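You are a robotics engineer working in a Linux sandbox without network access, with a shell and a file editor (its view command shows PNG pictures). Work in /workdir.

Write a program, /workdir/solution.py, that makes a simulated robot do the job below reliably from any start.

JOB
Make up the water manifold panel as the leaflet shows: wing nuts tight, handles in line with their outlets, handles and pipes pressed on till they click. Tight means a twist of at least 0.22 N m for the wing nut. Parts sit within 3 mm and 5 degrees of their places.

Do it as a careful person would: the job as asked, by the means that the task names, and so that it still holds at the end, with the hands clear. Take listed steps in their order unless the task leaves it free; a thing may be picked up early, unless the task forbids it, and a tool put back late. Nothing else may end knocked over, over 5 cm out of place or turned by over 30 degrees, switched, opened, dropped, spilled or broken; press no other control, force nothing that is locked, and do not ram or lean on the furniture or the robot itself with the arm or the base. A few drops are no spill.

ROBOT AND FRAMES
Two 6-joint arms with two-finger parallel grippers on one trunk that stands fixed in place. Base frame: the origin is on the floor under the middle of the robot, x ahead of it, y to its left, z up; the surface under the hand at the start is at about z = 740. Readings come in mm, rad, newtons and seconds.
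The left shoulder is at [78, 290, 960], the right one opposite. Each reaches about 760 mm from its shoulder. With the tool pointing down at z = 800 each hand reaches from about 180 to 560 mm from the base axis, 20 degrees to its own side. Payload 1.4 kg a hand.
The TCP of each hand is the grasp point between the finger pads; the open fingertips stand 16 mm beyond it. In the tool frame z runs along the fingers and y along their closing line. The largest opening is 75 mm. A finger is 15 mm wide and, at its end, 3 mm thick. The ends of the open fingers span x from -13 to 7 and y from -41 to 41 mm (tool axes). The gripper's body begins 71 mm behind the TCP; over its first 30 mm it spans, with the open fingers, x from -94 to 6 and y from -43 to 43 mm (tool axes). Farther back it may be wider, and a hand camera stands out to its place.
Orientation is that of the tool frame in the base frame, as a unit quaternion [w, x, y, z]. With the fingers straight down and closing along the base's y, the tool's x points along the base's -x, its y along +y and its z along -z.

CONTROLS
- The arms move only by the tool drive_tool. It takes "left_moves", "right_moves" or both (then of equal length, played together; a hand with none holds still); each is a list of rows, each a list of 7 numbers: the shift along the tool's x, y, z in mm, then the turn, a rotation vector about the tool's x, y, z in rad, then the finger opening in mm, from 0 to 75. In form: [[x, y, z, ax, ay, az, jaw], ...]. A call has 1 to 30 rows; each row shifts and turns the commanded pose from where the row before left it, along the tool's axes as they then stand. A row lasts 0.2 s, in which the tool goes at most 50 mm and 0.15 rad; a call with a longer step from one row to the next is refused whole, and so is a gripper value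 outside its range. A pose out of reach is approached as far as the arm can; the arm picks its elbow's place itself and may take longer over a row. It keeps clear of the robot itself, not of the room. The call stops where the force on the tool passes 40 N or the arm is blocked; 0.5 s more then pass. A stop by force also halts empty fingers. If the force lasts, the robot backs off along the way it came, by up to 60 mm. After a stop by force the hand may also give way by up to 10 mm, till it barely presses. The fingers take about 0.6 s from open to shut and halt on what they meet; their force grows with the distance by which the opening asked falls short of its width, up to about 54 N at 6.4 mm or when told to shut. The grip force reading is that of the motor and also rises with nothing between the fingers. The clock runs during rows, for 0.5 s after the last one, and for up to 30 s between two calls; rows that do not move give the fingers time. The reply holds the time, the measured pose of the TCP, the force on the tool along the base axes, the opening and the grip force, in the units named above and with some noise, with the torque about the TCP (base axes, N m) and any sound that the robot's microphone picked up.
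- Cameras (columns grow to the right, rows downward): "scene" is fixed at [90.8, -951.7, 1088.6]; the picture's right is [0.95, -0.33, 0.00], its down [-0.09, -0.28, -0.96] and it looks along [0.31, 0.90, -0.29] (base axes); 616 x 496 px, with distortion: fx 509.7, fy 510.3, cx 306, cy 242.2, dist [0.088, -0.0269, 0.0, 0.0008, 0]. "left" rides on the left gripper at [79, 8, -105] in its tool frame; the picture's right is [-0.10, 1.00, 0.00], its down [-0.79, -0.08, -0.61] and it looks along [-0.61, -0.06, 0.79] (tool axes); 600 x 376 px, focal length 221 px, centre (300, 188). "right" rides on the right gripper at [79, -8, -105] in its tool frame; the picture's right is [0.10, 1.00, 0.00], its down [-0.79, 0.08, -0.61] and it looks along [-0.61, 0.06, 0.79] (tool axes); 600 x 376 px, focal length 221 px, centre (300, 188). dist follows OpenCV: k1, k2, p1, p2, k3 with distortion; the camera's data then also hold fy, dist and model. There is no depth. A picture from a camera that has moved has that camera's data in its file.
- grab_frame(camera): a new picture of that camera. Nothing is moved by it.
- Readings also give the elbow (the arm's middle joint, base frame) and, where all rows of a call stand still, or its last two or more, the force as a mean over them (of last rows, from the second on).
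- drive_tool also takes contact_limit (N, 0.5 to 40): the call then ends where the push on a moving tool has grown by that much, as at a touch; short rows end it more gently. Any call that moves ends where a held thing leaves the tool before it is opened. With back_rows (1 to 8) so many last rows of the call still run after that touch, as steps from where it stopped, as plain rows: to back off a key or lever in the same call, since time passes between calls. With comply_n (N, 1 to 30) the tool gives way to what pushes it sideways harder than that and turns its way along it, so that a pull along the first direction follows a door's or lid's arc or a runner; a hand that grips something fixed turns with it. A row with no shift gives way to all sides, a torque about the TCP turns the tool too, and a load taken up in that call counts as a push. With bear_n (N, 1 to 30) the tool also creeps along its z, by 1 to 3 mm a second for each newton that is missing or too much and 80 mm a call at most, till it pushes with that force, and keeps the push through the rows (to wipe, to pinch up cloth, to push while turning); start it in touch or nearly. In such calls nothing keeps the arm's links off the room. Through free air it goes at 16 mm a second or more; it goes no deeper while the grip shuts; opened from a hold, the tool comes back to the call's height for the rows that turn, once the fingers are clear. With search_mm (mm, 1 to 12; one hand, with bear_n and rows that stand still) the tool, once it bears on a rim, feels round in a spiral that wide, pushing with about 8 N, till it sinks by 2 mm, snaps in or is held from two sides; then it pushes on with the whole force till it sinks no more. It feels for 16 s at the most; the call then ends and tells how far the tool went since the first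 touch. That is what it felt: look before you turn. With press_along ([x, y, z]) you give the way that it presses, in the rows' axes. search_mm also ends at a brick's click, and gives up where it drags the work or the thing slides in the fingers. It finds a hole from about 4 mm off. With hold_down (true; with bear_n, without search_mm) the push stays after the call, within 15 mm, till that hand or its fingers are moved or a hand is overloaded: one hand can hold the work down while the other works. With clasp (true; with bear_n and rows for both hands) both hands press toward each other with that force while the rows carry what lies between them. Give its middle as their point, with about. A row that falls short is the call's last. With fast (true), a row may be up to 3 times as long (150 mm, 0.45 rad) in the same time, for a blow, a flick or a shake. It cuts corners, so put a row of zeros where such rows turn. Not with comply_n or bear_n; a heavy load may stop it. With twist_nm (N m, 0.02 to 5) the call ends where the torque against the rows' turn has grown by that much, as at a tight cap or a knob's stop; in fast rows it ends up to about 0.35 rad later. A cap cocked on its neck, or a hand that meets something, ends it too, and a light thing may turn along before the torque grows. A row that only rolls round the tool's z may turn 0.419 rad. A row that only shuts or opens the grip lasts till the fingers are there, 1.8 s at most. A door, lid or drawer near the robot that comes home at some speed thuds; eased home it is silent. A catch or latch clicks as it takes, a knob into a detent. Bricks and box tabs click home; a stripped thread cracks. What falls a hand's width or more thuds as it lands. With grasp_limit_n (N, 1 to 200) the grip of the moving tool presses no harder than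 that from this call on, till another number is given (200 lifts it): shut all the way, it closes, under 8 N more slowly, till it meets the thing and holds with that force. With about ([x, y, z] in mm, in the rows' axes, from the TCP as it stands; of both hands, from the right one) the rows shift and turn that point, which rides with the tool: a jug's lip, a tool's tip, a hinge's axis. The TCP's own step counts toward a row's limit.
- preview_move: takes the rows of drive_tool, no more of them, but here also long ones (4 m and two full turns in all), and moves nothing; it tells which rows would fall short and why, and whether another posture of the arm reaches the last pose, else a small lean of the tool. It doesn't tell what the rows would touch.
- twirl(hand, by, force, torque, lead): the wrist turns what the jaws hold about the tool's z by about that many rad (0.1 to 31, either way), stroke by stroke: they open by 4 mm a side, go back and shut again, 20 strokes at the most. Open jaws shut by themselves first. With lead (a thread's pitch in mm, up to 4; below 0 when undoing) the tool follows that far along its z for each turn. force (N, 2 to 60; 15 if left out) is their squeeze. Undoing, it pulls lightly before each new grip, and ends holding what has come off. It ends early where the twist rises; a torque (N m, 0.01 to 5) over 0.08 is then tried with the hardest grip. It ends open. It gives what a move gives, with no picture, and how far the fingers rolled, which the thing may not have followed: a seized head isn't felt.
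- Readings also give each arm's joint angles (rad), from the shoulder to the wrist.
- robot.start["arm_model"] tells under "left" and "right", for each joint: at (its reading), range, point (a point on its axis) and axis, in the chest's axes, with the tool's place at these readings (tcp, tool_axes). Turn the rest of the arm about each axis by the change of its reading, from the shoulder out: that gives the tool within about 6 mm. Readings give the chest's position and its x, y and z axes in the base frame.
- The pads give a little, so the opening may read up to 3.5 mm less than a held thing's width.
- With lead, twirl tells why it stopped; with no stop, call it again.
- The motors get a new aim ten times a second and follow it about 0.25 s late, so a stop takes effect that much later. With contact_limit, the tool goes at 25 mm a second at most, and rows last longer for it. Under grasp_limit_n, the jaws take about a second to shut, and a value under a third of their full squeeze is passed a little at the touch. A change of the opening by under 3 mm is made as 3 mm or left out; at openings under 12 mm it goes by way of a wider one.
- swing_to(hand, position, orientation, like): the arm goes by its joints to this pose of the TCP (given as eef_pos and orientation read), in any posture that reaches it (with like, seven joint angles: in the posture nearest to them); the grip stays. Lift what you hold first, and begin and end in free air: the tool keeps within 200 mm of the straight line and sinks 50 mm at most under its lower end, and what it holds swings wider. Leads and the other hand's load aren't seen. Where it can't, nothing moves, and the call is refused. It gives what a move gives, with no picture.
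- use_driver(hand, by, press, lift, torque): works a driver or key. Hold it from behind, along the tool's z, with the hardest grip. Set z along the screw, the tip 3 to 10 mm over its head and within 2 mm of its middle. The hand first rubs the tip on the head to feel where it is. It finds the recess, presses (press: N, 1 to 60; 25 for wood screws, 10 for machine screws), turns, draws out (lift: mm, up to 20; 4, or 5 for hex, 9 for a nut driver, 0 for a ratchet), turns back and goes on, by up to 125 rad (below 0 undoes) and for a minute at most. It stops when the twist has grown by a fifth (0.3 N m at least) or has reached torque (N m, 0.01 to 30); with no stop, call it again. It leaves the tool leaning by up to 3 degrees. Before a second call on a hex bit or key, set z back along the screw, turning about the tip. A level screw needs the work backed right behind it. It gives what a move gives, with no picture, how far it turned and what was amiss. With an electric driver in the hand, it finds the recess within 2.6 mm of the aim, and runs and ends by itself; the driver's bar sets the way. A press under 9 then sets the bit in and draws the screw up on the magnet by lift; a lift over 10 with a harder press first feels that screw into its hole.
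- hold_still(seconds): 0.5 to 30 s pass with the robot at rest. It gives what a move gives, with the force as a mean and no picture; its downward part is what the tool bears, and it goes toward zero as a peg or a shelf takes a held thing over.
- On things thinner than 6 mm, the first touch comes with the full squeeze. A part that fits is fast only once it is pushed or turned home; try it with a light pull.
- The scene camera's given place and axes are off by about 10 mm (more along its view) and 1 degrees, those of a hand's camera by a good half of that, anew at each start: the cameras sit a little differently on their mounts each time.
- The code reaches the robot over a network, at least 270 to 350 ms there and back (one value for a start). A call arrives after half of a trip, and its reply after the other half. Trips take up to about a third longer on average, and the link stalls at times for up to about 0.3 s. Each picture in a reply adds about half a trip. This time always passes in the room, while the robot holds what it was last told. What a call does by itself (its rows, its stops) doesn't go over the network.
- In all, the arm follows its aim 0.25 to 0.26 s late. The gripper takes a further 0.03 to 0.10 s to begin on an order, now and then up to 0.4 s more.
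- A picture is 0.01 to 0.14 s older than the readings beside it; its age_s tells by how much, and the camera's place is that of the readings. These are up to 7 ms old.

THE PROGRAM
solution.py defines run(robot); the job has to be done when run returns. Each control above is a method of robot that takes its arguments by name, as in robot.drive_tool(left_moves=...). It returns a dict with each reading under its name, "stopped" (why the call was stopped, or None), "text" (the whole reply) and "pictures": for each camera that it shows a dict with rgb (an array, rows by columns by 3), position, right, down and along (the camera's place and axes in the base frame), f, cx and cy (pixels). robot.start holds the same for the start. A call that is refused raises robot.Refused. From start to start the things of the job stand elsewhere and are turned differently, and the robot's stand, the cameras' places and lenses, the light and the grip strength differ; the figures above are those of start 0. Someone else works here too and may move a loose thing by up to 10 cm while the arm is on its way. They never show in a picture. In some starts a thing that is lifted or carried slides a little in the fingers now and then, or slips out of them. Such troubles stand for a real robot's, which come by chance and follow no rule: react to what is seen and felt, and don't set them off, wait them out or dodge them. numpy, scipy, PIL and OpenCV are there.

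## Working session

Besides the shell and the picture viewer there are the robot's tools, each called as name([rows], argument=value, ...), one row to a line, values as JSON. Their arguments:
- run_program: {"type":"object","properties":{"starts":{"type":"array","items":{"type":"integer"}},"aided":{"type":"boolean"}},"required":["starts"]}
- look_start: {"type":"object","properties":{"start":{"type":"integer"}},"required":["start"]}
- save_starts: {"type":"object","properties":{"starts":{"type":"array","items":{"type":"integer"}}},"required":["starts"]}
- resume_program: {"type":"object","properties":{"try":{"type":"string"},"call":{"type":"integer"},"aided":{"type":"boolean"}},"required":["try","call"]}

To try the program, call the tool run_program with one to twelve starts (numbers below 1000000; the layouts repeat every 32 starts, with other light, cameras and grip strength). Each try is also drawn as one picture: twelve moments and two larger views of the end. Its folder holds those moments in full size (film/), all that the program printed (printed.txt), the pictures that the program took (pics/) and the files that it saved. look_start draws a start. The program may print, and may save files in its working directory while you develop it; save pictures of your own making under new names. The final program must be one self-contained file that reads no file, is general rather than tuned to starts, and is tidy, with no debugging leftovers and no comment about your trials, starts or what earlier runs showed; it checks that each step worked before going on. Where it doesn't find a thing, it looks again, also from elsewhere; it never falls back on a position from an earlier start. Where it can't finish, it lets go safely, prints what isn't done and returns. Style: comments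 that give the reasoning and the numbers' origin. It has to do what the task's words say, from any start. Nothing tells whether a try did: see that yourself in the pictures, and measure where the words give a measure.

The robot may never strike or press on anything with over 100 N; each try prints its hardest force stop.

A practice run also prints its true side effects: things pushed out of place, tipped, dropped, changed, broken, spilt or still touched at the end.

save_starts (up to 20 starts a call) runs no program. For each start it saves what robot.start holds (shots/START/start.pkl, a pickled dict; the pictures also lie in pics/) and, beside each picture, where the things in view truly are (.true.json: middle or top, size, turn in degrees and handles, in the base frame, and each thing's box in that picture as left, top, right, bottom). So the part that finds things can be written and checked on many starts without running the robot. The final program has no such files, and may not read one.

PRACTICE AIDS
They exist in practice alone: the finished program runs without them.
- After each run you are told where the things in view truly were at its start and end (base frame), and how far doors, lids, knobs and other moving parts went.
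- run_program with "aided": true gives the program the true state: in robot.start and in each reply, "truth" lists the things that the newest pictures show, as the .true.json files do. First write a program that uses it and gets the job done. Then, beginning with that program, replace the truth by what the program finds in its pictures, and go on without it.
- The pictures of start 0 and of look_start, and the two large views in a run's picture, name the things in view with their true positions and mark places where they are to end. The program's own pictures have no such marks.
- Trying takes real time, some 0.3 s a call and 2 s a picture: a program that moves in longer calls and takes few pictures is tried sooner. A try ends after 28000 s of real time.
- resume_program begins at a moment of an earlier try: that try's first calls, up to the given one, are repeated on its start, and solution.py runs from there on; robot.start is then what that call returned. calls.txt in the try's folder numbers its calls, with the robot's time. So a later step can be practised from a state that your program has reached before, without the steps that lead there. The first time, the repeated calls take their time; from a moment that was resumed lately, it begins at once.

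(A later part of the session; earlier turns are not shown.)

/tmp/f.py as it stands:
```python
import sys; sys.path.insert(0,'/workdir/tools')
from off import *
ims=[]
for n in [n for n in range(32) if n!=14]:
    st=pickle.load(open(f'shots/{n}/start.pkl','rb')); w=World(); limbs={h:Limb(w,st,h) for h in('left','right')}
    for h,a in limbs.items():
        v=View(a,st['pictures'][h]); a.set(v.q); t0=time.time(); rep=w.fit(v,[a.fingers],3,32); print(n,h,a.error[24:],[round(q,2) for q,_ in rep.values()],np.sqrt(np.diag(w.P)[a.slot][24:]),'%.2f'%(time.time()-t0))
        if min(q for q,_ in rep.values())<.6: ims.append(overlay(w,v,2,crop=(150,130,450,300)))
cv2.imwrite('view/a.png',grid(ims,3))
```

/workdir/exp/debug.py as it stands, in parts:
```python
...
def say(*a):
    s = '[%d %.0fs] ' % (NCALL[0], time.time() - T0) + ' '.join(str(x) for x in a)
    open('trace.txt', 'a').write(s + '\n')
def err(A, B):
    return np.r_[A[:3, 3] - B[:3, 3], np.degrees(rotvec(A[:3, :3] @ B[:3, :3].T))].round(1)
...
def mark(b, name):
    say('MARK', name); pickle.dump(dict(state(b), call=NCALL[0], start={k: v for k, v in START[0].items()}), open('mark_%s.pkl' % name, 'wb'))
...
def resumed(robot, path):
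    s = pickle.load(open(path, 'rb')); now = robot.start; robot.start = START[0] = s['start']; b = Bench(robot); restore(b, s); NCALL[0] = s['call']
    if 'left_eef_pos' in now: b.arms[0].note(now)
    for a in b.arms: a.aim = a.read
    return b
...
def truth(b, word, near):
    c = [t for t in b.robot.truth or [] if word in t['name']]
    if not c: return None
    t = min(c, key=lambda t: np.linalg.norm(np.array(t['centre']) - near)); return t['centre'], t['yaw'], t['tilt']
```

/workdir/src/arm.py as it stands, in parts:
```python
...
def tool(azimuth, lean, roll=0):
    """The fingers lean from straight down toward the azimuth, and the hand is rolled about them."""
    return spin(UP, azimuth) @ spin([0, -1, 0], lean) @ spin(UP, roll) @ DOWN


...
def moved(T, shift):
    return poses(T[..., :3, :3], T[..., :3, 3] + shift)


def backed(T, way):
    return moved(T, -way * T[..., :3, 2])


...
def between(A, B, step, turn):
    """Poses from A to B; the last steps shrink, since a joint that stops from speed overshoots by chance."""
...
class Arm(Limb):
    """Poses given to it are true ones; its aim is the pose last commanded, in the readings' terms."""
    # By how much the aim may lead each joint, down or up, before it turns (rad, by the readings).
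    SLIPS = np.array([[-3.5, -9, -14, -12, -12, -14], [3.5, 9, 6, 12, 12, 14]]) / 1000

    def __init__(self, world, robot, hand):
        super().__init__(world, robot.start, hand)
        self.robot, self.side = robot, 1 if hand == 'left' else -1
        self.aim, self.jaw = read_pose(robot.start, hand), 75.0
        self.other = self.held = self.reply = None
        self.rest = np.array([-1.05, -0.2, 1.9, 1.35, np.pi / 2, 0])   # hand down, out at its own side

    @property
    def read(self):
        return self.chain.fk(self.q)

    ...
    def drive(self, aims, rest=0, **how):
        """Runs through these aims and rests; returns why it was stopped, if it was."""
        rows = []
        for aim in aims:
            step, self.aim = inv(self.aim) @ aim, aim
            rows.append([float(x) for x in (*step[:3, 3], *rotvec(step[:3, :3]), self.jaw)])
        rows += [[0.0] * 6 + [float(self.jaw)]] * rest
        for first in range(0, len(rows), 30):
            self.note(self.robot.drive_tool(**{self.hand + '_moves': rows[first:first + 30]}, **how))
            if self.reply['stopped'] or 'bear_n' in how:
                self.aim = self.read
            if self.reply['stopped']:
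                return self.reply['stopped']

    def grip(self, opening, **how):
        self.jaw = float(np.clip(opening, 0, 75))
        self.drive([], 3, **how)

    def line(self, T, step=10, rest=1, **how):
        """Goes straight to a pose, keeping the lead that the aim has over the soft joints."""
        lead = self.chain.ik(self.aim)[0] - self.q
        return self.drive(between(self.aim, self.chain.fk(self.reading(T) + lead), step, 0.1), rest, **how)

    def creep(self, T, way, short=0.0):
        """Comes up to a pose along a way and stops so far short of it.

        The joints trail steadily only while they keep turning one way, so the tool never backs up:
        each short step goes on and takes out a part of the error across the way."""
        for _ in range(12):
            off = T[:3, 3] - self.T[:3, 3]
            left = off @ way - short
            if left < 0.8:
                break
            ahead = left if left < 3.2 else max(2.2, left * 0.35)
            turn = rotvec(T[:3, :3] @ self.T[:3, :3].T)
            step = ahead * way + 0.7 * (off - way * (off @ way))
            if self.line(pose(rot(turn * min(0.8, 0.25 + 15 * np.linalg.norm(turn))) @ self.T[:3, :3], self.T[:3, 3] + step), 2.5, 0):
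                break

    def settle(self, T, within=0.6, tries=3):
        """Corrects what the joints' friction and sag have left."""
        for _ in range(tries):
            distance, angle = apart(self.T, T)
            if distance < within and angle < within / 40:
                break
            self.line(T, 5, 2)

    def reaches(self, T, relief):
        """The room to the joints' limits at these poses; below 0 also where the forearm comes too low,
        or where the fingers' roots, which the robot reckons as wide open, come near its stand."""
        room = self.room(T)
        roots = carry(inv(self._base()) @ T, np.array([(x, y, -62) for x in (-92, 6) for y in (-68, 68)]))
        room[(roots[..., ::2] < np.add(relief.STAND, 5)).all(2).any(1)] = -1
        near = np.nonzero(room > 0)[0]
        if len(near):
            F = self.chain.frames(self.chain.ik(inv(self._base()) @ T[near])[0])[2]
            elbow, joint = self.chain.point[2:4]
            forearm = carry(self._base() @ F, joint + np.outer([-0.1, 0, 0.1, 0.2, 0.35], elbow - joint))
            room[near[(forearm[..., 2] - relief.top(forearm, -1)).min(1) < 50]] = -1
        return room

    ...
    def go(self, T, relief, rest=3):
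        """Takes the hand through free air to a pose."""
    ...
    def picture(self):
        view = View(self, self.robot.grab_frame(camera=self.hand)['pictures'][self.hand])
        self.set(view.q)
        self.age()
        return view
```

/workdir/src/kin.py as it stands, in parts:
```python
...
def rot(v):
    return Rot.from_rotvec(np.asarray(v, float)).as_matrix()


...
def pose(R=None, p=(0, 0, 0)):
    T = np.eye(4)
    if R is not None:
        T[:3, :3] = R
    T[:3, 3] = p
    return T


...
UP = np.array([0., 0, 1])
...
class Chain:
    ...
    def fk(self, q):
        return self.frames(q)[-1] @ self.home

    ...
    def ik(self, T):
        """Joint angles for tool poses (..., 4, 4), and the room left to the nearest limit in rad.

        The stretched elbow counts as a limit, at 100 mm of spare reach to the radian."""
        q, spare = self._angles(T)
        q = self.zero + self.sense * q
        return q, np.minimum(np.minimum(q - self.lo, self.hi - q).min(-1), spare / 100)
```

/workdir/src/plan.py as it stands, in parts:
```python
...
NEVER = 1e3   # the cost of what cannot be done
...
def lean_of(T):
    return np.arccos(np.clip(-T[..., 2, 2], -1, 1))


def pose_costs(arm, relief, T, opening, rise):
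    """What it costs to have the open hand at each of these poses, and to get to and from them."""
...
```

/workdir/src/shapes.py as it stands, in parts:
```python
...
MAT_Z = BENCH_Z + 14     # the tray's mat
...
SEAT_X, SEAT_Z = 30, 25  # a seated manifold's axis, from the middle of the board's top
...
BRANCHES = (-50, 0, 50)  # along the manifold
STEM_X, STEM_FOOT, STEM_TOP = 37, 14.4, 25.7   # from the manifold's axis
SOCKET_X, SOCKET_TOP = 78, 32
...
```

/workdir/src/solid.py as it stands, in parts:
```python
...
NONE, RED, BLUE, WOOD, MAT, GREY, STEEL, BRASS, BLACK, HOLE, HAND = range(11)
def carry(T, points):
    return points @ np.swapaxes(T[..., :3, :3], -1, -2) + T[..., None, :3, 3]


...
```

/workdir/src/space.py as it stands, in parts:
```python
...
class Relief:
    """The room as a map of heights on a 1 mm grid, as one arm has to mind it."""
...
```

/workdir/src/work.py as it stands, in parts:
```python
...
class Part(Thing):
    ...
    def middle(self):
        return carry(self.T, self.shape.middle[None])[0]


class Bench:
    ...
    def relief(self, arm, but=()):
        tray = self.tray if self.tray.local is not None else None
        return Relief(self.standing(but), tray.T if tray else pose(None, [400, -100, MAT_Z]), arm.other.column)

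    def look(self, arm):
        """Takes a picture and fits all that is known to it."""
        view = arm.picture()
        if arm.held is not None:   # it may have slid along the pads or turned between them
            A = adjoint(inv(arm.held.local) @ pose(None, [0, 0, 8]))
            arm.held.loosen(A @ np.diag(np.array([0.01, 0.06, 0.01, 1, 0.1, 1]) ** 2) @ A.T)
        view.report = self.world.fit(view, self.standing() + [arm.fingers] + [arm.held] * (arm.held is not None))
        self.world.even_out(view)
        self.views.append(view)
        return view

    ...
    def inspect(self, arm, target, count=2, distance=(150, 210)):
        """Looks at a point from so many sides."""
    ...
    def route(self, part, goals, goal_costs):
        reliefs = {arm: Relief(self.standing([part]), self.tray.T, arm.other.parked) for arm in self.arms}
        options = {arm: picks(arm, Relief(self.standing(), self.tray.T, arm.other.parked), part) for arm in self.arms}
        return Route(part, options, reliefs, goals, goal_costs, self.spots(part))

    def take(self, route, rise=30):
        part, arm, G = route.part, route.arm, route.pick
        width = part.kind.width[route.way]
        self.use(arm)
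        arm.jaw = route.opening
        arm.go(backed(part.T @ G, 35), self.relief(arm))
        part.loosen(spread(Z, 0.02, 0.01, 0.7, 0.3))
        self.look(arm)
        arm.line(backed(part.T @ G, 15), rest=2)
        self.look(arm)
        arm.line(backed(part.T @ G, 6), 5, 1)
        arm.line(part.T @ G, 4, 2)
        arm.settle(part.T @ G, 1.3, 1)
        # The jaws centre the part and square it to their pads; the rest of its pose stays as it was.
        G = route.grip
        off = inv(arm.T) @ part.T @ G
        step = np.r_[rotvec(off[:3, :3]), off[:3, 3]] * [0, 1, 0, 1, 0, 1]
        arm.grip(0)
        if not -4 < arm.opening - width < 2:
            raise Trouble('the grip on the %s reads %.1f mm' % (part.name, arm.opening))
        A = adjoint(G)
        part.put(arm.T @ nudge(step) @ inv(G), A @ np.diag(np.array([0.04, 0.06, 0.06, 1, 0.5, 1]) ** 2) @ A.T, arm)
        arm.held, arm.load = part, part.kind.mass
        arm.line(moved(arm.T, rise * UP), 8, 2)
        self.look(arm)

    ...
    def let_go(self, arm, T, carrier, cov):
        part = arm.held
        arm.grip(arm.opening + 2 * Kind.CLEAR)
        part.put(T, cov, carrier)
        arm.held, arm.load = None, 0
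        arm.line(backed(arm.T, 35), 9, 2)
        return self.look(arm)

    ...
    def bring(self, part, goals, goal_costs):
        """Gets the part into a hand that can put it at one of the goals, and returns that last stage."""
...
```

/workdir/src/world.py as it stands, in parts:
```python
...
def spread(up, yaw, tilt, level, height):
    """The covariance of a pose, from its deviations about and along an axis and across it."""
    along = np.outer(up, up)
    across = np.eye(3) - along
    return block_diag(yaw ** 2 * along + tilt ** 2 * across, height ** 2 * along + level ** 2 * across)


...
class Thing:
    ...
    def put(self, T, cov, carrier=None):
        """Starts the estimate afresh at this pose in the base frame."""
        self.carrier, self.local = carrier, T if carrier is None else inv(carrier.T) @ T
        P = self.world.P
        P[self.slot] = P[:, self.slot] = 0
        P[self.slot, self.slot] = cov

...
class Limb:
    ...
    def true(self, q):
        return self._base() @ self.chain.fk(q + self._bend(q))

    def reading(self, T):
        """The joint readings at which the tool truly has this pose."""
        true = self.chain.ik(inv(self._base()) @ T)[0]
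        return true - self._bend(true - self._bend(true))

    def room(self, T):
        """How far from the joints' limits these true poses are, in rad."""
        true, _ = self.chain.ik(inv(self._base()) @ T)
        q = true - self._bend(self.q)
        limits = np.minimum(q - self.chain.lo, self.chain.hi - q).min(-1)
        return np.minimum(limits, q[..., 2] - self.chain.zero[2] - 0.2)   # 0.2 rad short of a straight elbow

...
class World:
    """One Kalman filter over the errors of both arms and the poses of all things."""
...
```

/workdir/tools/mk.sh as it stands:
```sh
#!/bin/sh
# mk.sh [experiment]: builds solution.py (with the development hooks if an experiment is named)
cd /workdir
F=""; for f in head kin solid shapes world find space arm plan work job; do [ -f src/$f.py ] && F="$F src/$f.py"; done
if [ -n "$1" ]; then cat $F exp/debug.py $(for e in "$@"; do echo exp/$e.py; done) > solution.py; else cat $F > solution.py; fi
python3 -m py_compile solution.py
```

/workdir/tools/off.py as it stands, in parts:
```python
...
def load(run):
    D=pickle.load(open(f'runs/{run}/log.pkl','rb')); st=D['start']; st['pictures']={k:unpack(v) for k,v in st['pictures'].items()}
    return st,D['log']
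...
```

```bash
cd /workdir && cat runs/016*/trace.txt | cut -c1-230 | sed 's/    drive_tool//' | grep -v look | tail -62
```

```text
[258 271s]  3 {} [443.1, -223.4, 852.1] F [1.61, 0.09, 0.82] M [0.09, -0.01, 0.13] o 50.5  
[259 273s] stroke 1 -3.04 [  0.2 -91.8  53. ] ([441.0, -225.0, 834.0], 177.0, 0) 1.76
[260 275s]  10 {} [438.8, -222.6, 849.1] F [2.0, 1.1, -1.8] M [0.01, 0.09, -0.08] o 50.5  
[261 277s]  6 {} [441.1, -228.1, 850.4] F [6.11, 1.22, -0.95] M [0.04, 0.06, -0.08] o 50.5  
[262 280s]  3 {} [440.2, -227.9, 850.4] F [0.64, -0.06, -0.34] M [0.02, 0.02, -0.01] o 36.3  
[263 291s]  11 {'twist_nm': 0.12} [442.4, -224.6, 851.8] F [2.4, 1.3, 0.2] M [-0.03, -0.63, 0.16] o 36.3  
[264 294s]  3 {} [443.4, -226.5, 851.4] F [2.19, 0.6, -0.22] M [0.03, -0.02, 0.07] o 50.2  
[265 295s] stroke 2 -3.08 [  0.1 -91.9  52.8] ([441.0, -225.0, 834.0], 8.0, 0) 1.7
[266 298s]  10 {} [439.8, -227.5, 850.7] F [7.3, 1.8, -0.6] M [0.04, 0.06, -0.06] o 50.2  
[267 299s]  6 {} [441.4, -227.8, 849.7] F [6.92, 1.6, -1.07] M [0.05, 0.09, -0.05] o 50.2  
[268 303s]  3 {} [440.9, -228.7, 849.6] F [1.11, 0.09, -0.3] M [-0.11, -0.08, -0.08] o 36.4  
[269 306s]  11 {'twist_nm': 0.12} [439.0, -228.0, 849.4] F [4.1, 1.3, 2.2] M [0.05, -0.19, -0.2] o 36.4 stopped in row 3 (right hand): the torque grew by the amount asked; the commanded pose is now the measured one [
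[269 306s] MARK snug
[269 306s] time: 637.3
left_eef_pos: [154.6, 467.8, 1007.4]
left_orientation: [0.044, -0.504, 0.862, 0.022]
left_force: [0.1, -0.1, -0.9]
left_ft_torque: [0.02, 0.02, -0.02]
left_opening: 30.4
left_grasp_force: 0.0
left_joint angles: [-1.063, -0.218, 0.0, 1.897, 1.365, 1.564, -0.005]
left_elbow: [42.0, 268.1, 1217.9]
right_eef_pos: [439.0, -228.0, 849.4]
right_orientation: [0.007, -0.672, 0.74, 0.016]
right_force: [4.1, 1.3, 2.2]
right_ft_torque: [0.05, -0.19, -0.2]
right_opening: 36.4
right_grasp_force: 53.8
right_joint angles: [0.279, 0.581, 0.0, 1.593, 0.969, 1.538, -1.196]
right_elbow: [219.0, -254.9, 1181.0]
right joints allow a turn about the tool's z of: [3.491, -0.698]
chest position: [-0.1, -0.1, 960.0]
chest axes: [[1.0, 0.0, 0.0001], [0.0, 1.0, 0.0], [-0.0001, 0.0, 1.0]]
stopped in row 3 (right hand): the torque grew by the amount asked; the commanded pose is now the measured one
[270 311s]  4 {} [440.0, -227.9, 849.1] F [-9.05, -3.0, -0.15] M [0.07, -0.4, -0.01] o 36.4  
[271 313s] q6 -1.264 lead 0.107 ([441.0, -225.0, 834.0], -1.0, 0) ([441.0, -133.0, 796.0], -90.0, 0)
[272 318s]  4 {} [440.3, -228.4, 849.1] F [-6.52, -2.47, -0.07] M [0.03, -0.07, 0.19] o 36.4  
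[273 320s] q6 -1.245 lead 0.126 ([441.0, -225.0, 834.0], -2.0, 0) ([441.0, -133.0, 796.0], -90.0, 0)
[274 325s]  4 {} [440.2, -228.8, 849.1] F [-4.6, -2.56, 0.27] M [0.06, 0.34, 0.25] o 36.4  
[275 327s] q6 -1.218 lead 0.137 ([441.0, -225.0, 834.0], -3.0, 0) ([441.0, -133.0, 796.0], -90.0, 0)
[276 332s]  4 {} [440.0, -228.5, 849.1] F [-6.51, -2.86, -0.13] M [0.06, 0.24, 0.28] o 36.4  
[277 333s] q6 -1.179 lead 0.136 ([441.0, -225.0, 834.0], -6.0, 0) ([441.0, -133.0, 796.0], -90.0, 0)
[278 338s]  4 {} [440.2, -229.3, 849.3] F [-6.44, -1.83, -0.16] M [-0.07, 0.11, 0.27] o 36.4  
[279 340s] q6 -1.139 lead 0.134 ([441.0, -225.0, 834.0], -8.0, 0) ([441.0, -133.0, 796.0], -90.0, 0)
[280 344s]  4 {} [440.0, -229.4, 849.4] F [-2.88, -1.37, 0.09] M [0.0, 0.28, 0.26] o 36.4  
[281 346s] q6 -1.108 lead 0.140 ([441.0, -225.0, 834.0], -10.0, 0) ([441.0, -133.0, 796.0], -90.0, 0)
[282 351s]  4 {} [440.0, -229.3, 849.4] F [-7.53, -2.14, -0.17] M [-0.02, 0.08, 0.32] o 36.4  
[283 353s] q6 -1.066 lead 0.135 ([441.0, -225.0, 834.0], -12.0, 0) ([441.0, -133.0, 796.0], -90.0, 0)
[284 358s]  4 {} [439.9, -229.5, 849.4] F [-7.58, -1.37, 0.21] M [-0.06, 0.16, 0.35] o 36.4  
[285 360s] q6 -1.035 lead 0.142 ([441.0, -225.0, 834.0], -14.0, 0) ([441.0, -133.0, 796.0], -90.0, 0)
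[286 365s]  4 {} [439.8, -229.3, 849.4] F [-9.11, -2.09, 0.0] M [0.01, -0.05, 0.31] o 36.4  
[287 367s] q6 -0.993 lead 0.137 ([441.0, -225.0, 834.0], -16.0, 0) ([441.0, -133.0, 796.0], -90.0, 0)
[288 372s]  4 {} [439.7, -229.2, 849.5] F [-8.07, -2.01, 0.04] M [-0.02, 0.1, 0.32] o 36.4  
[289 374s] q6 -0.959 lead 0.141 ([441.0, -225.0, 834.0], -18.0, 0) ([441.0, -133.0, 796.0], -90.0, 0)
[290 379s]  4 {} [439.7, -229.5, 849.5] F [-5.34, 0.23, -0.08] M [-0.11, -0.02, 0.31] o 36.4  
[291 381s] q6 -0.923 lead 0.142 ([441.0, -225.0, 834.0], -21.0, 0) ([441.0, -133.0, 796.0], -90.0, 0)
[292 387s]  4 {} [439.7, -229.6, 849.5] F [-9.35, -1.8, 0.13] M [-0.02, 0.01, 0.31] o 36.4  
[293 388s] q6 -0.885 lead 0.141 ([441.0, -225.0, 834.0], -23.0, 0) ([441.0, -133.0, 796.0], -90.0, 0)
[294 394s]  4 {} [439.6, -229.5, 849.5] F [-8.03, -1.57, 0.2] M [-0.03, -0.01, 0.37] o 36.4  
[295 396s] q6 -0.844 lead 0.136 ([441.0, -225.0, 834.0], -25.0, 0) ([441.0, -133.0, 796.0], -90.0, 0)
[296 401s]  4 {} [439.4, -229.4, 849.6] F [-2.02, -0.94, 0.7] M [0.11, 0.23, 0.4] o 36.4  
[297 403s] q6 -0.821 lead 0.151 ([441.0, -225.0, 834.0], -26.0, 0) ([441.0, -133.0, 796.0], -90.0, 0)
```

```bash
cd /workdir
cat > exp/e8.py <<'E'
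def experiment(robot):
    w = World(); L, R = [Arm(w, robot, h) for h in ('left', 'right')]; L.other, R.other = R, L
    import os; n = int(os.getcwd().split('start')[-1]); arm = R if n % 2 == 0 else L
    rel = Relief([], pose(None, [460, -100, MAT_Z])); arm.other.go(arm.other.true(arm.rest), rel, 0)
    band = np.array([3.5, 9, 10, 12, 12, 14]) / 1000 * [1, 1, -1, 1, 1, 1]
    V = dict(plain=[], A=[2, -1.8, 1.6, -1.4, 1.25, -1.1, 1, -.9], B=[1.6, 1.6, -1.4, -1.4, 1.2, 1.2, -1.05, -1.05, .9, .9], C=[1.5, -1.5, 1.3, -1.2, 1, -1], D=[3, -2.8, 2.5, -2.1, 1.7, -1.4, 1.1, -.9])
    rng = np.random.default_rng(n); out = {k: [] for k in V}
    for P in (pose(tool(0, 0, 1), [380, arm.side * 150, 930]), pose(tool(-arm.side * .5, .45, .3), [540, arm.side * 20, 930])):
        for rep in range(3):
            for k, amp in V.items():
                T = moved(P, rng.normal(size=3) * 3); arm.line(moved(T, 20 * UP), 10, 0); es = []
                qt = arm.reading(T); Tt = arm.chain.fk(qt)
                for it in range(3):
                    qa = arm.chain.ik(arm.aim)[0] + qt - arm.q
                    aims = between(arm.aim, arm.chain.fk(qa), 8, .1) if it == 0 or not amp else []
                    arm.drive(aims + [arm.chain.fk(qa + band * a) for a in amp] + [arm.chain.fk(qa)], 0)
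                    es.append(np.r_[arm.read[:3, 3] - Tt[:3, 3], 1000 * (arm.q - qt), 1000 * (qa - arm.q)])
                out[k].append(es) if rep or k != 'plain' else None
    pickle.dump(out, open('dither.pkl', 'wb'))
E
tools/mk.sh e8
```

```text
(no output)
```

run_program(starts=[0,1], aided=true)

```text
start 0: the program ran to its end; ended at 319 s after 122 calls; force stops 0; side effects: none; picture: runs/017_start0/film.png
truly, at the start (base frame, mm): manifold panel middle [440.0, -133.0, 796.0], turned -90.0 degrees; hot manifold middle [482.0, -356.0, 779.0], turned -180.0 degrees; clamp bar middle [379.0, -464.0, 760.0], turned 0.0 degrees; cold manifold middle [480.0, 89.0, 779.0], turned 0.0 degrees; clamp bar middle [377.0, 196.0, 760.0], turned 0.0 degrees; wing nut middle [326.0, -352.0, 761.0], turned 35.0 degrees; red valve handle middle [288.0, -493.0, 763.0], turned -154.0 degrees; red pipe stub middle [566.0, -478.0, 799.0], turned -90.0 degrees; red valve handle middle [236.0, -397.0, 749.0], turned 44.0 degrees; red pipe stub middle [506.0, -478.0, 799.0], turned -90.0 degrees; red valve handle middle [331.0, -436.0, 763.0], turned 102.0 degrees; red pipe stub middle [446.0, -478.0, 799.0], turned -90.0 degrees; wing nut middle [328.0, 210.0, 761.0], turned 30.0 degrees; blue valve handle middle [265.0, -8.0, 748.0], turned 0.0 degrees; blue pipe stub middle [564.0, 212.0, 799.0], turned -90.0 degrees; blue valve handle middle [264.0, 206.0, 748.0], turned 44.0 degrees
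truly, at the end (base frame, mm): manifold panel middle [440.0, -133.0, 796.0], turned -90.0 degrees; hot manifold middle [482.0, -356.0, 779.0], turned -180.0 degrees; clamp bar middle [379.0, -464.0, 760.0], turned 0.0 degrees; cold manifold middle [480.0, 89.0, 779.0], turned 0.0 degrees; clamp bar middle [377.0, 196.0, 760.0], turned 0.0 degrees; wing nut middle [326.0, -352.0, 761.0], turned 35.0 degrees; red valve handle middle [288.0, -493.0, 763.0], turned -154.0 degrees; red pipe stub middle [566.0, -478.0, 799.0], turned -90.0 degrees; red valve handle middle [236.0, -397.0, 749.0], turned 44.0 degrees; red pipe stub middle [506.0, -478.0, 799.0], turned -90.0 degrees; red valve handle middle [331.0, -436.0, 763.0], turned 102.0 degrees; red pipe stub middle [446.0, -478.0, 799.0], turned -90.0 degrees; wing nut middle [328.0, 210.0, 761.0], turned 30.0 degrees; blue valve handle middle [265.0, -8.0, 748.0], turned 0.0 degrees; blue pipe stub middle [564.0, 212.0, 799.0], turned -90.0 degrees; blue valve handle middle [264.0, 206.0, 748.0], turned 44.0 degrees
calls 122 secs 175

start 1: the program ran to its end; ended at 310 s after 122 calls; force stops 0; side effects: none; picture: runs/017_start1/film.png
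truly, at the start (base frame, mm): manifold panel middle [499.0, -229.0, 796.0], turned -89.0 degrees; hot manifold middle [544.0, -452.0, 779.0], turned -179.0 degrees; clamp bar middle [533.0, -544.0, 760.0], turned -89.0 degrees; cold manifold middle [537.0, -6.0, 779.0], turned 1.0 degrees; clamp bar middle [433.0, 100.0, 760.0], turned 1.0 degrees; wing nut middle [441.0, -555.0, 761.0], turned -127.0 degrees; red valve handle middle [355.0, -420.0, 763.0], turned 156.0 degrees; red pipe stub middle [629.0, -573.0, 799.0], turned -89.0 degrees; red valve handle middle [318.0, -339.0, 748.0], turned 156.0 degrees; red pipe stub middle [569.0, -573.0, 799.0], turned -89.0 degrees; red valve handle middle [397.0, -493.0, 763.0], turned -163.0 degrees; red pipe stub middle [509.0, -574.0, 799.0], turned -89.0 degrees; wing nut middle [370.0, 124.0, 764.0], turned -89.0 degrees; blue valve handle middle [323.0, -62.0, 748.0], turned 23.0 degrees; blue pipe stub middle [620.0, 117.0, 799.0], turned -89.0 degrees; blue valve handle middle [368.0, 4.0, 763.0], turned -89.0 degrees
truly, at the end (base frame, mm): manifold panel middle [499.0, -229.0, 796.0], turned -89.0 degrees; hot manifold middle [544.0, -452.0, 779.0], turned -179.0 degrees; clamp bar middle [533.0, -544.0, 760.0], turned -89.0 degrees; cold manifold middle [537.0, -6.0, 779.0], turned 1.0 degrees; clamp bar middle [433.0, 100.0, 760.0], turned 1.0 degrees; wing nut middle [441.0, -555.0, 761.0], turned -127.0 degrees; red valve handle middle [355.0, -420.0, 763.0], turned 156.0 degrees; red pipe stub middle [629.0, -573.0, 799.0], turned -89.0 degrees; red valve handle middle [318.0, -339.0, 748.0], turned 156.0 degrees; red pipe stub middle [569.0, -573.0, 799.0], turned -89.0 degrees; red valve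 handle middle [397.0, -493.0, 763.0], turned -163.0 degrees; red pipe stub middle [509.0, -574.0, 799.0], turned -89.0 degrees; wing nut middle [370.0, 124.0, 764.0], turned -89.0 degrees; blue valve handle middle [323.0, -62.0, 748.0], turned 23.0 degrees; blue pipe stub middle [620.0, 117.0, 799.0], turned -89.0 degrees; blue valve handle middle [368.0, 4.0, 763.0], turned -89.0 degrees
calls 122 secs 168
```

```bash
cd /workdir && python3 - <<'E'
import pickle,glob,numpy as np
np.set_printoptions(suppress=True,precision=2,linewidth=200)
for f in sorted(glob.glob('runs/017*/dither.pkl')):
    o=pickle.load(open(f,'rb')); print(f)
    for k,e in o.items():
        e=np.array(e); print(k.ljust(6),'xy rms',np.sqrt((e[...,:2]**2).sum(2).mean(0)),'z',np.sqrt((e[...,2]**2).mean(0)),'joint rms it2,3',np.sqrt((e[:,1:,3:9]**2).mean((0,1))))
E
```

```text
runs/017_start0/dither.pkl
plain  xy rms [2.68 1.12 1.18] z [4.71 2.77 1.38] joint rms it2,3 [ 1.04  6.77 14.24  6.06  1.69  1.78]
A      xy rms [1.5  4.16 3.3 ] z [2.98 3.27 2.82] joint rms it2,3 [ 1.03 36.65 79.28 36.04  1.23  2.27]
B      xy rms [2.41 1.58 1.49] z [2.93 2.83 2.24] joint rms it2,3 [ 1.42 19.58 40.1  22.44  1.63  3.51]
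C      xy rms [2.59 1.99 2.59] z [4.34 2.24 2.64] joint rms it2,3 [ 1.49  9.91 26.24  9.56  1.68  2.06]
D      xy rms [2.63 2.1  2.34] z [3.05 3.01 3.02] joint rms it2,3 [ 1.16 44.26 87.1  49.28  1.92  1.53]
runs/017_start1/dither.pkl
plain  xy rms [5.3  5.17 1.68] z [6.66 5.1  1.85] joint rms it2,3 [ 1.05 13.34 21.52 21.39  1.62  3.46]
A      xy rms [3.62 0.89 1.29] z [2.13 1.54 0.91] joint rms it2,3 [ 1.36 15.79 32.01 18.96  2.    1.7 ]
B      xy rms [3.59 0.88 1.03] z [3.54 1.76 1.23] joint rms it2,3 [ 2.08  6.78 11.62  7.    3.32  2.44]
C      xy rms [4.07 0.93 1.24] z [6.05 0.82 0.97] joint rms it2,3 [ 1.13 21.63 43.26 25.28  1.59  2.16]
D      xy rms [2.78 1.61 0.7 ] z [2.13 1.95 1.24] joint rms it2,3 [ 0.93 13.93 26.34 15.03  2.31  1.8 ]
```

```bash
cd /workdir && python3 - <<'E'
import pickle,glob,numpy as np
np.set_printoptions(suppress=True,precision=2,linewidth=200)
for f in sorted(glob.glob('runs/017*/dither.pkl')):
    o=pickle.load(open(f,'rb')); print(f)
    for part in (slice(0,-3),slice(-3,None)):
      for k,e in o.items():
        e=np.array(e)[part]; print(k.ljust(6),'xy',np.sqrt((e[...,:2]**2).sum(2).mean(0)),'z',np.sqrt((e[...,2]**2).mean(0)),'joint',np.sqrt((e[:,1:,3:9]**2).mean((0,1))).round(1),'lead',e[:,1:,9:].mean((0,1)).round(1), e[:,1:,9:].std((0,1)).round(1))
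E
```

```text
runs/017_start0/dither.pkl
plain  xy [1.27 1.16 0.7 ] z [2.27 2.03 1.33] joint [1.8 3.3 5.6 3.9 1.  1.4] lead [-1.8 -5.4  0.9 -6.  -3.5 -6.1] [0.  0.8 3.8 2.6 0.5 0.8]
A      xy [1.09 0.68 0.72] z [0.29 0.72 0.77] joint [1.4 1.3 2.2 2.4 1.  1.6] lead [-2.4 -1.8 -0.9 -1.8 -0.9 -1.6] [1.3 0.9 1.8 1.4 0.9 1.3]
B      xy [0.9  0.97 1.06] z [1.75 0.98 1.07] joint [1.6 2.5 3.2 3.1 1.  3.1] lead [-2.  -3.7  0.3 -2.8 -0.4  0.4] [0.8 2.8 3.2 3.2 0.6 1.6]
C      xy [1.08 1.11 1.38] z [2.27 0.55 1.18] joint [1.8 2.9 6.7 3.4 1.9 2.5] lead [-1.3 -1.6 -0.8 -1.2  1.   1. ] [1.4 1.7 4.1 2.1 1.6 1.8]
D      xy [1.28 0.63 0.74] z [2.26 0.58 0.37] joint [1.  1.2 2.9 1.5 1.  1.4] lead [-1.1 -0.8 -1.4 -1.  -0.4 -0.8] [1.1 0.8 1.5 2.2 0.9 1.1]
plain  xy [3.01 1.1  1.3 ] z [5.28 2.97 1.4 ] joint [ 0.6  7.6 16.1  6.6  1.9  1.9] lead [ -0.5   1.6 -10.6  -0.7   2.    5.3] [ 1.5  6.8 13.6  7.6  2.6  4.1]
A      xy [1.82 5.84 4.61] z [4.2  4.57 3.91] joint [  0.3  51.8 112.1  50.9   1.4   2.8] lead [  -2.1   49.6 -111.4   52.3   -3.1   -1.9] [  1.2  50.2 106.6  49.    1.6   2. ]
B      xy [3.29 2.02 1.81] z [3.76 3.89 2.97] joint [ 1.2 27.6 56.6 31.6  2.1  3.9] lead [ -1.9  12.9 -30.5  14.5  -1.8   1.4] [ 1.1 17.5 30.  19.9  1.4  1.7]
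C      xy [3.5  2.58 3.4 ] z [5.7  3.11 3.54] joint [ 1.1 13.7 36.5 13.1  1.4  1.5] lead [ -1.7   5.  -12.3   8.4  -2.3  -1.6] [ 0.9  7.5 22.7  8.1  0.5  0.5]
D      xy [3.49 2.91 3.22] z [3.68 4.22 4.25] joint [  1.3  62.6 123.1  69.7   2.5   1.7] lead [  -1.    73.9 -151.3   82.6   -2.3    0.3] [  0.9  55.6 115.   61.5   1.    1.3]
runs/017_start1/dither.pkl
plain  xy [1.36 0.37 0.29] z [2.42 0.92 0.38] joint [0.7 2.1 3.3 4.5 0.8 4. ] lead [ -1.7   2.4   4.9 -11.6   0.6 -14.5] [0.1 1.5 1.3 0.9 0.4 1.8]
A      xy [2.2  0.72 1.45] z [2.57 0.34 0.87] joint [1.4 3.1 4.8 3.6 1.8 2.1] lead [ 1.5  0.1 -0.6 -1.9 -0.6 -1.3] [1.4 2.2 3.7 3.  1.4 1. ]
B      xy [1.09 0.78 1.24] z [1.83 0.85 1.36] joint [2.2 2.3 5.9 3.7 1.3 2.4] lead [ 0.8 -3.5  3.7 -1.8  0.5 -1.2] [1.6 1.5 3.7 2.5 1.3 1.8]
C      xy [2.09 0.94 1.01] z [2.16 1.07 0.6 ] joint [1.4 2.  4.6 3.4 0.9 2.5] lead [-0.3 -0.5  0.5 -2.1 -0.7 -4.2] [1.  1.8 3.4 2.3 0.6 2.9]
D      xy [2.19 0.7  0.55] z [1.36 0.34 0.31] joint [0.7 1.7 3.  2.4 1.8 1.2] lead [-0.8 -0.6 -1.6  1.3  0.1 -2.2] [1.5 1.7 2.5 2.1 0.9 2.1]
plain  xy [6.06 5.97 1.93] z [7.57 5.87 2.12] joint [ 1.1 15.4 24.8 24.6  1.8  3.3] lead [  1.2 -13.9  23.9 -19.8   0.9  -1.6] [ 0.6 13.5 23.9 19.7  5.2 10. ]
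A      xy [4.63 1.02 1.1 ] z [1.57 2.14 0.96] joint [ 1.3 22.1 45.  26.6  2.2  1.2] lead [ -0.7 -16.9  34.8 -19.   -2.1  -8.2] [ 1.1 15.7 29.8 18.3  1.3  1.2]
B      xy [4.95 0.98 0.77] z [4.66 2.34 1.09] joint [ 1.9  9.3 15.3  9.2  4.5  2.5] lead [ -0.1  -9.4  17.2 -11.5   0.2  -4.4] [ 0.8 10.2 23.3 12.8  1.6  1.8]
C      xy [5.36 0.9  1.43] z [8.28 0.46 1.24] joint [ 0.8 30.5 61.  35.6  2.1  1.7] lead [  0.1  13.5 -30.2  10.5  -0.1  -6.8] [ 0.6 31.7 73.7 32.1  0.9  1. ]
D      xy [3.26 2.16 0.82] z [2.69 2.74 1.72] joint [ 1.1 19.6 37.1 21.1  2.7  2.3] lead [ -1.  -10.9  21.3 -12.9  -2.   -5.4] [ 1.1 11.  19.9 11.9  1.2  1.3]
```

```bash
cd /workdir
python3 - <<'E'
s=open('/workdir/src/arm.py').read()
a=s.index("    def creep("); b=s.index("    def reaches(")
s=s[:a]+'''    def settle(self, T, shake=1.0, step=8, **how):
        """Goes to a pose exactly: a dying tremor of the aim leaves each joint in the middle of its friction."""
        q = self.reading(T) + self.sag
        tremor = [self.chain.fk(q + self.FRICTION * np.clip(a, -3 * shake, 3 * shake)) for a in self.TREMOR]
        way = between(self.aim, self.chain.fk(q), step, 0.1)[:-1]
        stopped = self.drive(way + tremor, **how)
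        if not stopped:
            self.sag += 0.8 * (q - self.q - self.sag)
        return stopped

'''+s[b:]
s=s.replace('''    SLIPS = np.array([[-3.5, -9, -14, -12, -12, -14], [3.5, 9, 6, 12, 12, 14]]) / 1000
''','''    SLIPS = np.array([[-3.5, -9, -14, -12, -12, -14], [3.5, 9, 6, 12, 12, 14]]) / 1000
    FRICTION = np.array([3.5, 9, -10, 12, 12, 14]) / 1000
    TREMOR = 3, -2.8, 2.5, -2.1, 1.7, -1.4, 1.1, -0.9, 0
''').replace("self.other = self.held = self.reply = None","self.other = self.held = self.reply = None\n        self.sag = np.zeros(6)")
open('/workdir/src/arm.py','w').write(s)
s=open('/workdir/src/world.py').read()
s=s.replace("self.chain.zero[2] - 0.2)   # 0.2 rad short of a straight elbow","self.chain.zero[2] - 0.4)   # a nearly straight elbow cannot be placed finely")
open('/workdir/src/world.py','w').write(s)
s=open('/workdir/src/work.py').read()
s=s.replace('''        arm.line(backed(part.T @ G, 15), rest=2)
        self.look(arm)
        arm.line(backed(part.T @ G, 6), 5, 1)
        arm.line(part.T @ G, 4, 2)
        arm.settle(part.T @ G, 1.3, 1)
''','''        arm.settle(backed(part.T @ G, 17))
        self.look(arm)
        arm.settle(part.T @ G, 0.5, 5)
''').replace("np.array([0.04, 0.06, 0.06, 1, 0.5, 1])","np.array([0.025, 0.025, 0.04, 0.7, 0.4, 0.7])").replace("np.array([0.01, 0.06, 0.01, 1, 0.1, 1])","np.array([0.003, 0.012, 0.003, 0.3, 0.05, 0.3])")
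s=s.replace("arm.grip(0)\n","say('at grip', err(arm.T, part.T @ route.pick)); arm.grip(0)\n")
open('/workdir/src/work.py','w').write(s)
E
cat > exp/e9.py <<'E'
def costs(rise, most=9):
    return lambda arm, rel, T, o: pose_costs(arm, rel, T, o, rise) + NEVER * (lean_of(T) > most)
def over(b, r, height):
    seat = inv(b.panel.T) @ r.target; goal = lambda: b.panel.T @ seat; arm = r.arm
    arm.go(moved(goal() @ inv(arm.held.local), height * UP), b.relief(arm)); b.look(arm); say('over', err(r.part.T, goal()))
    return arm, goal
def experiment(robot):
    b = resumed(robot, '/workdir/runs/016_start0/mark_snug.pkl'); NCALL[0] = 297; arm = b.arms[1]; nut = b.nuts[0]; VERBOSE[0] = 1
    for i in range(12):
        arm.drive([arm.aim @ pose(rot(Z * .2))], 2); arm.picture(); say('q6 %.3f' % arm.q[5], truth(b, 'nut', nut.middle), truth(b, 'panel', nut.middle))
        if 'crack' in arm.reply['text'] or arm.q[5] > 1.8: break
    arm.grip(50); arm.line(moved(arm.T, 50 * UP)); t = truth(b, 'nut', nut.middle)
    nut.put(pose(rot(UP * np.radians(t[1])), nut.T[:3, 3]), spread(Z, .1, .01, .3, .5), b.panel); b.look(arm); mark(b, 'tight'); VERBOSE[0] = 0
    def insert(part, word, seats, mouth, rise):
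        b.inspect(arm, part.middle, 2)
        r = b.bring(part, np.array(seats), costs(rise)); a, goal = over(b, r, mouth + 22)
        def see(tag):
            b.look(a); say(tag, err(part.T, goal()), truth(b, word, part.middle), 'want', carry(goal(), part.shape.middle[None])[0].round(1))
        tgt = lambda h: moved(goal() @ inv(part.local), h * UP)
        a.settle(tgt(mouth + 12)); see('12'); a.settle(tgt(mouth + 6)); see('6'); a.settle(tgt(mouth + 1.5), .5); see('1.5'); mark(b, word)
        VERBOSE[0] = 1
        a.settle(tgt(mouth - 6), .5, 3); see('-6')
        along = [float(x) for x in -a.read[2, :3]]
        for f in (6, 14, 22, 30):
            a.drive([], 6, bear_n=f, press_along=along); see('bear %d' % f)
            if 'click' in a.reply['text']: break
        VERBOSE[0] = 0
        b.let_go(a, part.T, b.panel, spread(Z, .04, .02, 1.2, 1)); say('left', err(part.T, goal()), truth(b, word, part.middle)); mark(b, word + '_in')
    insert(b.handles[RED][2], 'handle', [pose(None, [SEAT_X + STEM_X, y, SEAT_Z + STEM_FOOT]) for y in BRANCHES], STEM_TOP - STEM_FOOT, 25)
    insert(b.pipes[RED][0], 'pipe', [pose(None, [SEAT_X + SOCKET_X, y, SEAT_Z + SOCKET_TOP - 20]) for y in BRANCHES], 20, 35)
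E
tools/mk.sh e9
```

```text
(no output)
```

resume_program(try="016_start0", call=297, aided=true)

```text
start 0: the program ran to its end; ended at 839 s after 93 calls; force stops 0; side effects: none; picture: runs/018_start0/film.png
truly, at the start (base frame, mm): manifold panel middle [440.0, -133.0, 796.0], turned -90.0 degrees; hot manifold middle [482.0, -356.0, 779.0], turned -180.0 degrees; clamp bar middle [379.0, -464.0, 760.0], turned 0.0 degrees; cold manifold middle [480.0, 89.0, 779.0], turned 0.0 degrees; clamp bar middle [377.0, 196.0, 760.0], turned 0.0 degrees; wing nut middle [326.0, -352.0, 761.0], turned 35.0 degrees; red valve handle middle [288.0, -493.0, 763.0], turned -154.0 degrees; red pipe stub middle [566.0, -478.0, 799.0], turned -90.0 degrees; red valve handle middle [236.0, -397.0, 749.0], turned 44.0 degrees; red pipe stub middle [506.0, -478.0, 799.0], turned -90.0 degrees; red valve handle middle [331.0, -436.0, 763.0], turned 102.0 degrees; red pipe stub middle [446.0, -478.0, 799.0], turned -90.0 degrees; wing nut middle [328.0, 210.0, 761.0], turned 30.0 degrees; blue valve handle middle [265.0, -8.0, 748.0], turned 0.0 degrees; blue pipe stub middle [564.0, 212.0, 799.0], turned -90.0 degrees; blue valve handle middle [264.0, 206.0, 748.0], turned 44.0 degrees
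truly, at the end (base frame, mm): manifold panel middle [441.0, -134.0, 796.0], turned -90.0 degrees; hot manifold middle [507.0, -127.0, 803.0], turned -89.0 degrees; clamp bar middle [440.0, -42.0, 820.0], turned 91.0 degrees; cold manifold middle [375.0, -128.0, 803.0], turned 91.0 degrees; clamp bar middle [441.0, -227.0, 818.0], turned -90.0 degrees; wing nut middle [442.0, -226.0, 834.0], turned -45.0 degrees; red valve handle middle [288.0, -493.0, 763.0], turned -154.0 degrees; red pipe stub middle [566.0, -478.0, 799.0], turned -90.0 degrees; red valve handle middle [236.0, -397.0, 749.0], turned 44.0 degrees; red pipe stub middle [506.0, -478.0, 799.0], turned -90.0 degrees; red valve handle middle [509.0, -183.0, 820.0], turned 91.0 degrees; red pipe stub middle [549.0, -182.0, 854.0], turned -90.0 degrees; wing nut middle [328.0, 210.0, 761.0], turned 30.0 degrees; blue valve handle middle [265.0, -8.0, 748.0], turned 0.0 degrees; blue pipe stub middle [564.0, 212.0, 799.0], turned -90.0 degrees; blue valve handle middle [264.0, 206.0, 748.0], turned 1.0 degrees
calls 390 secs 468
```

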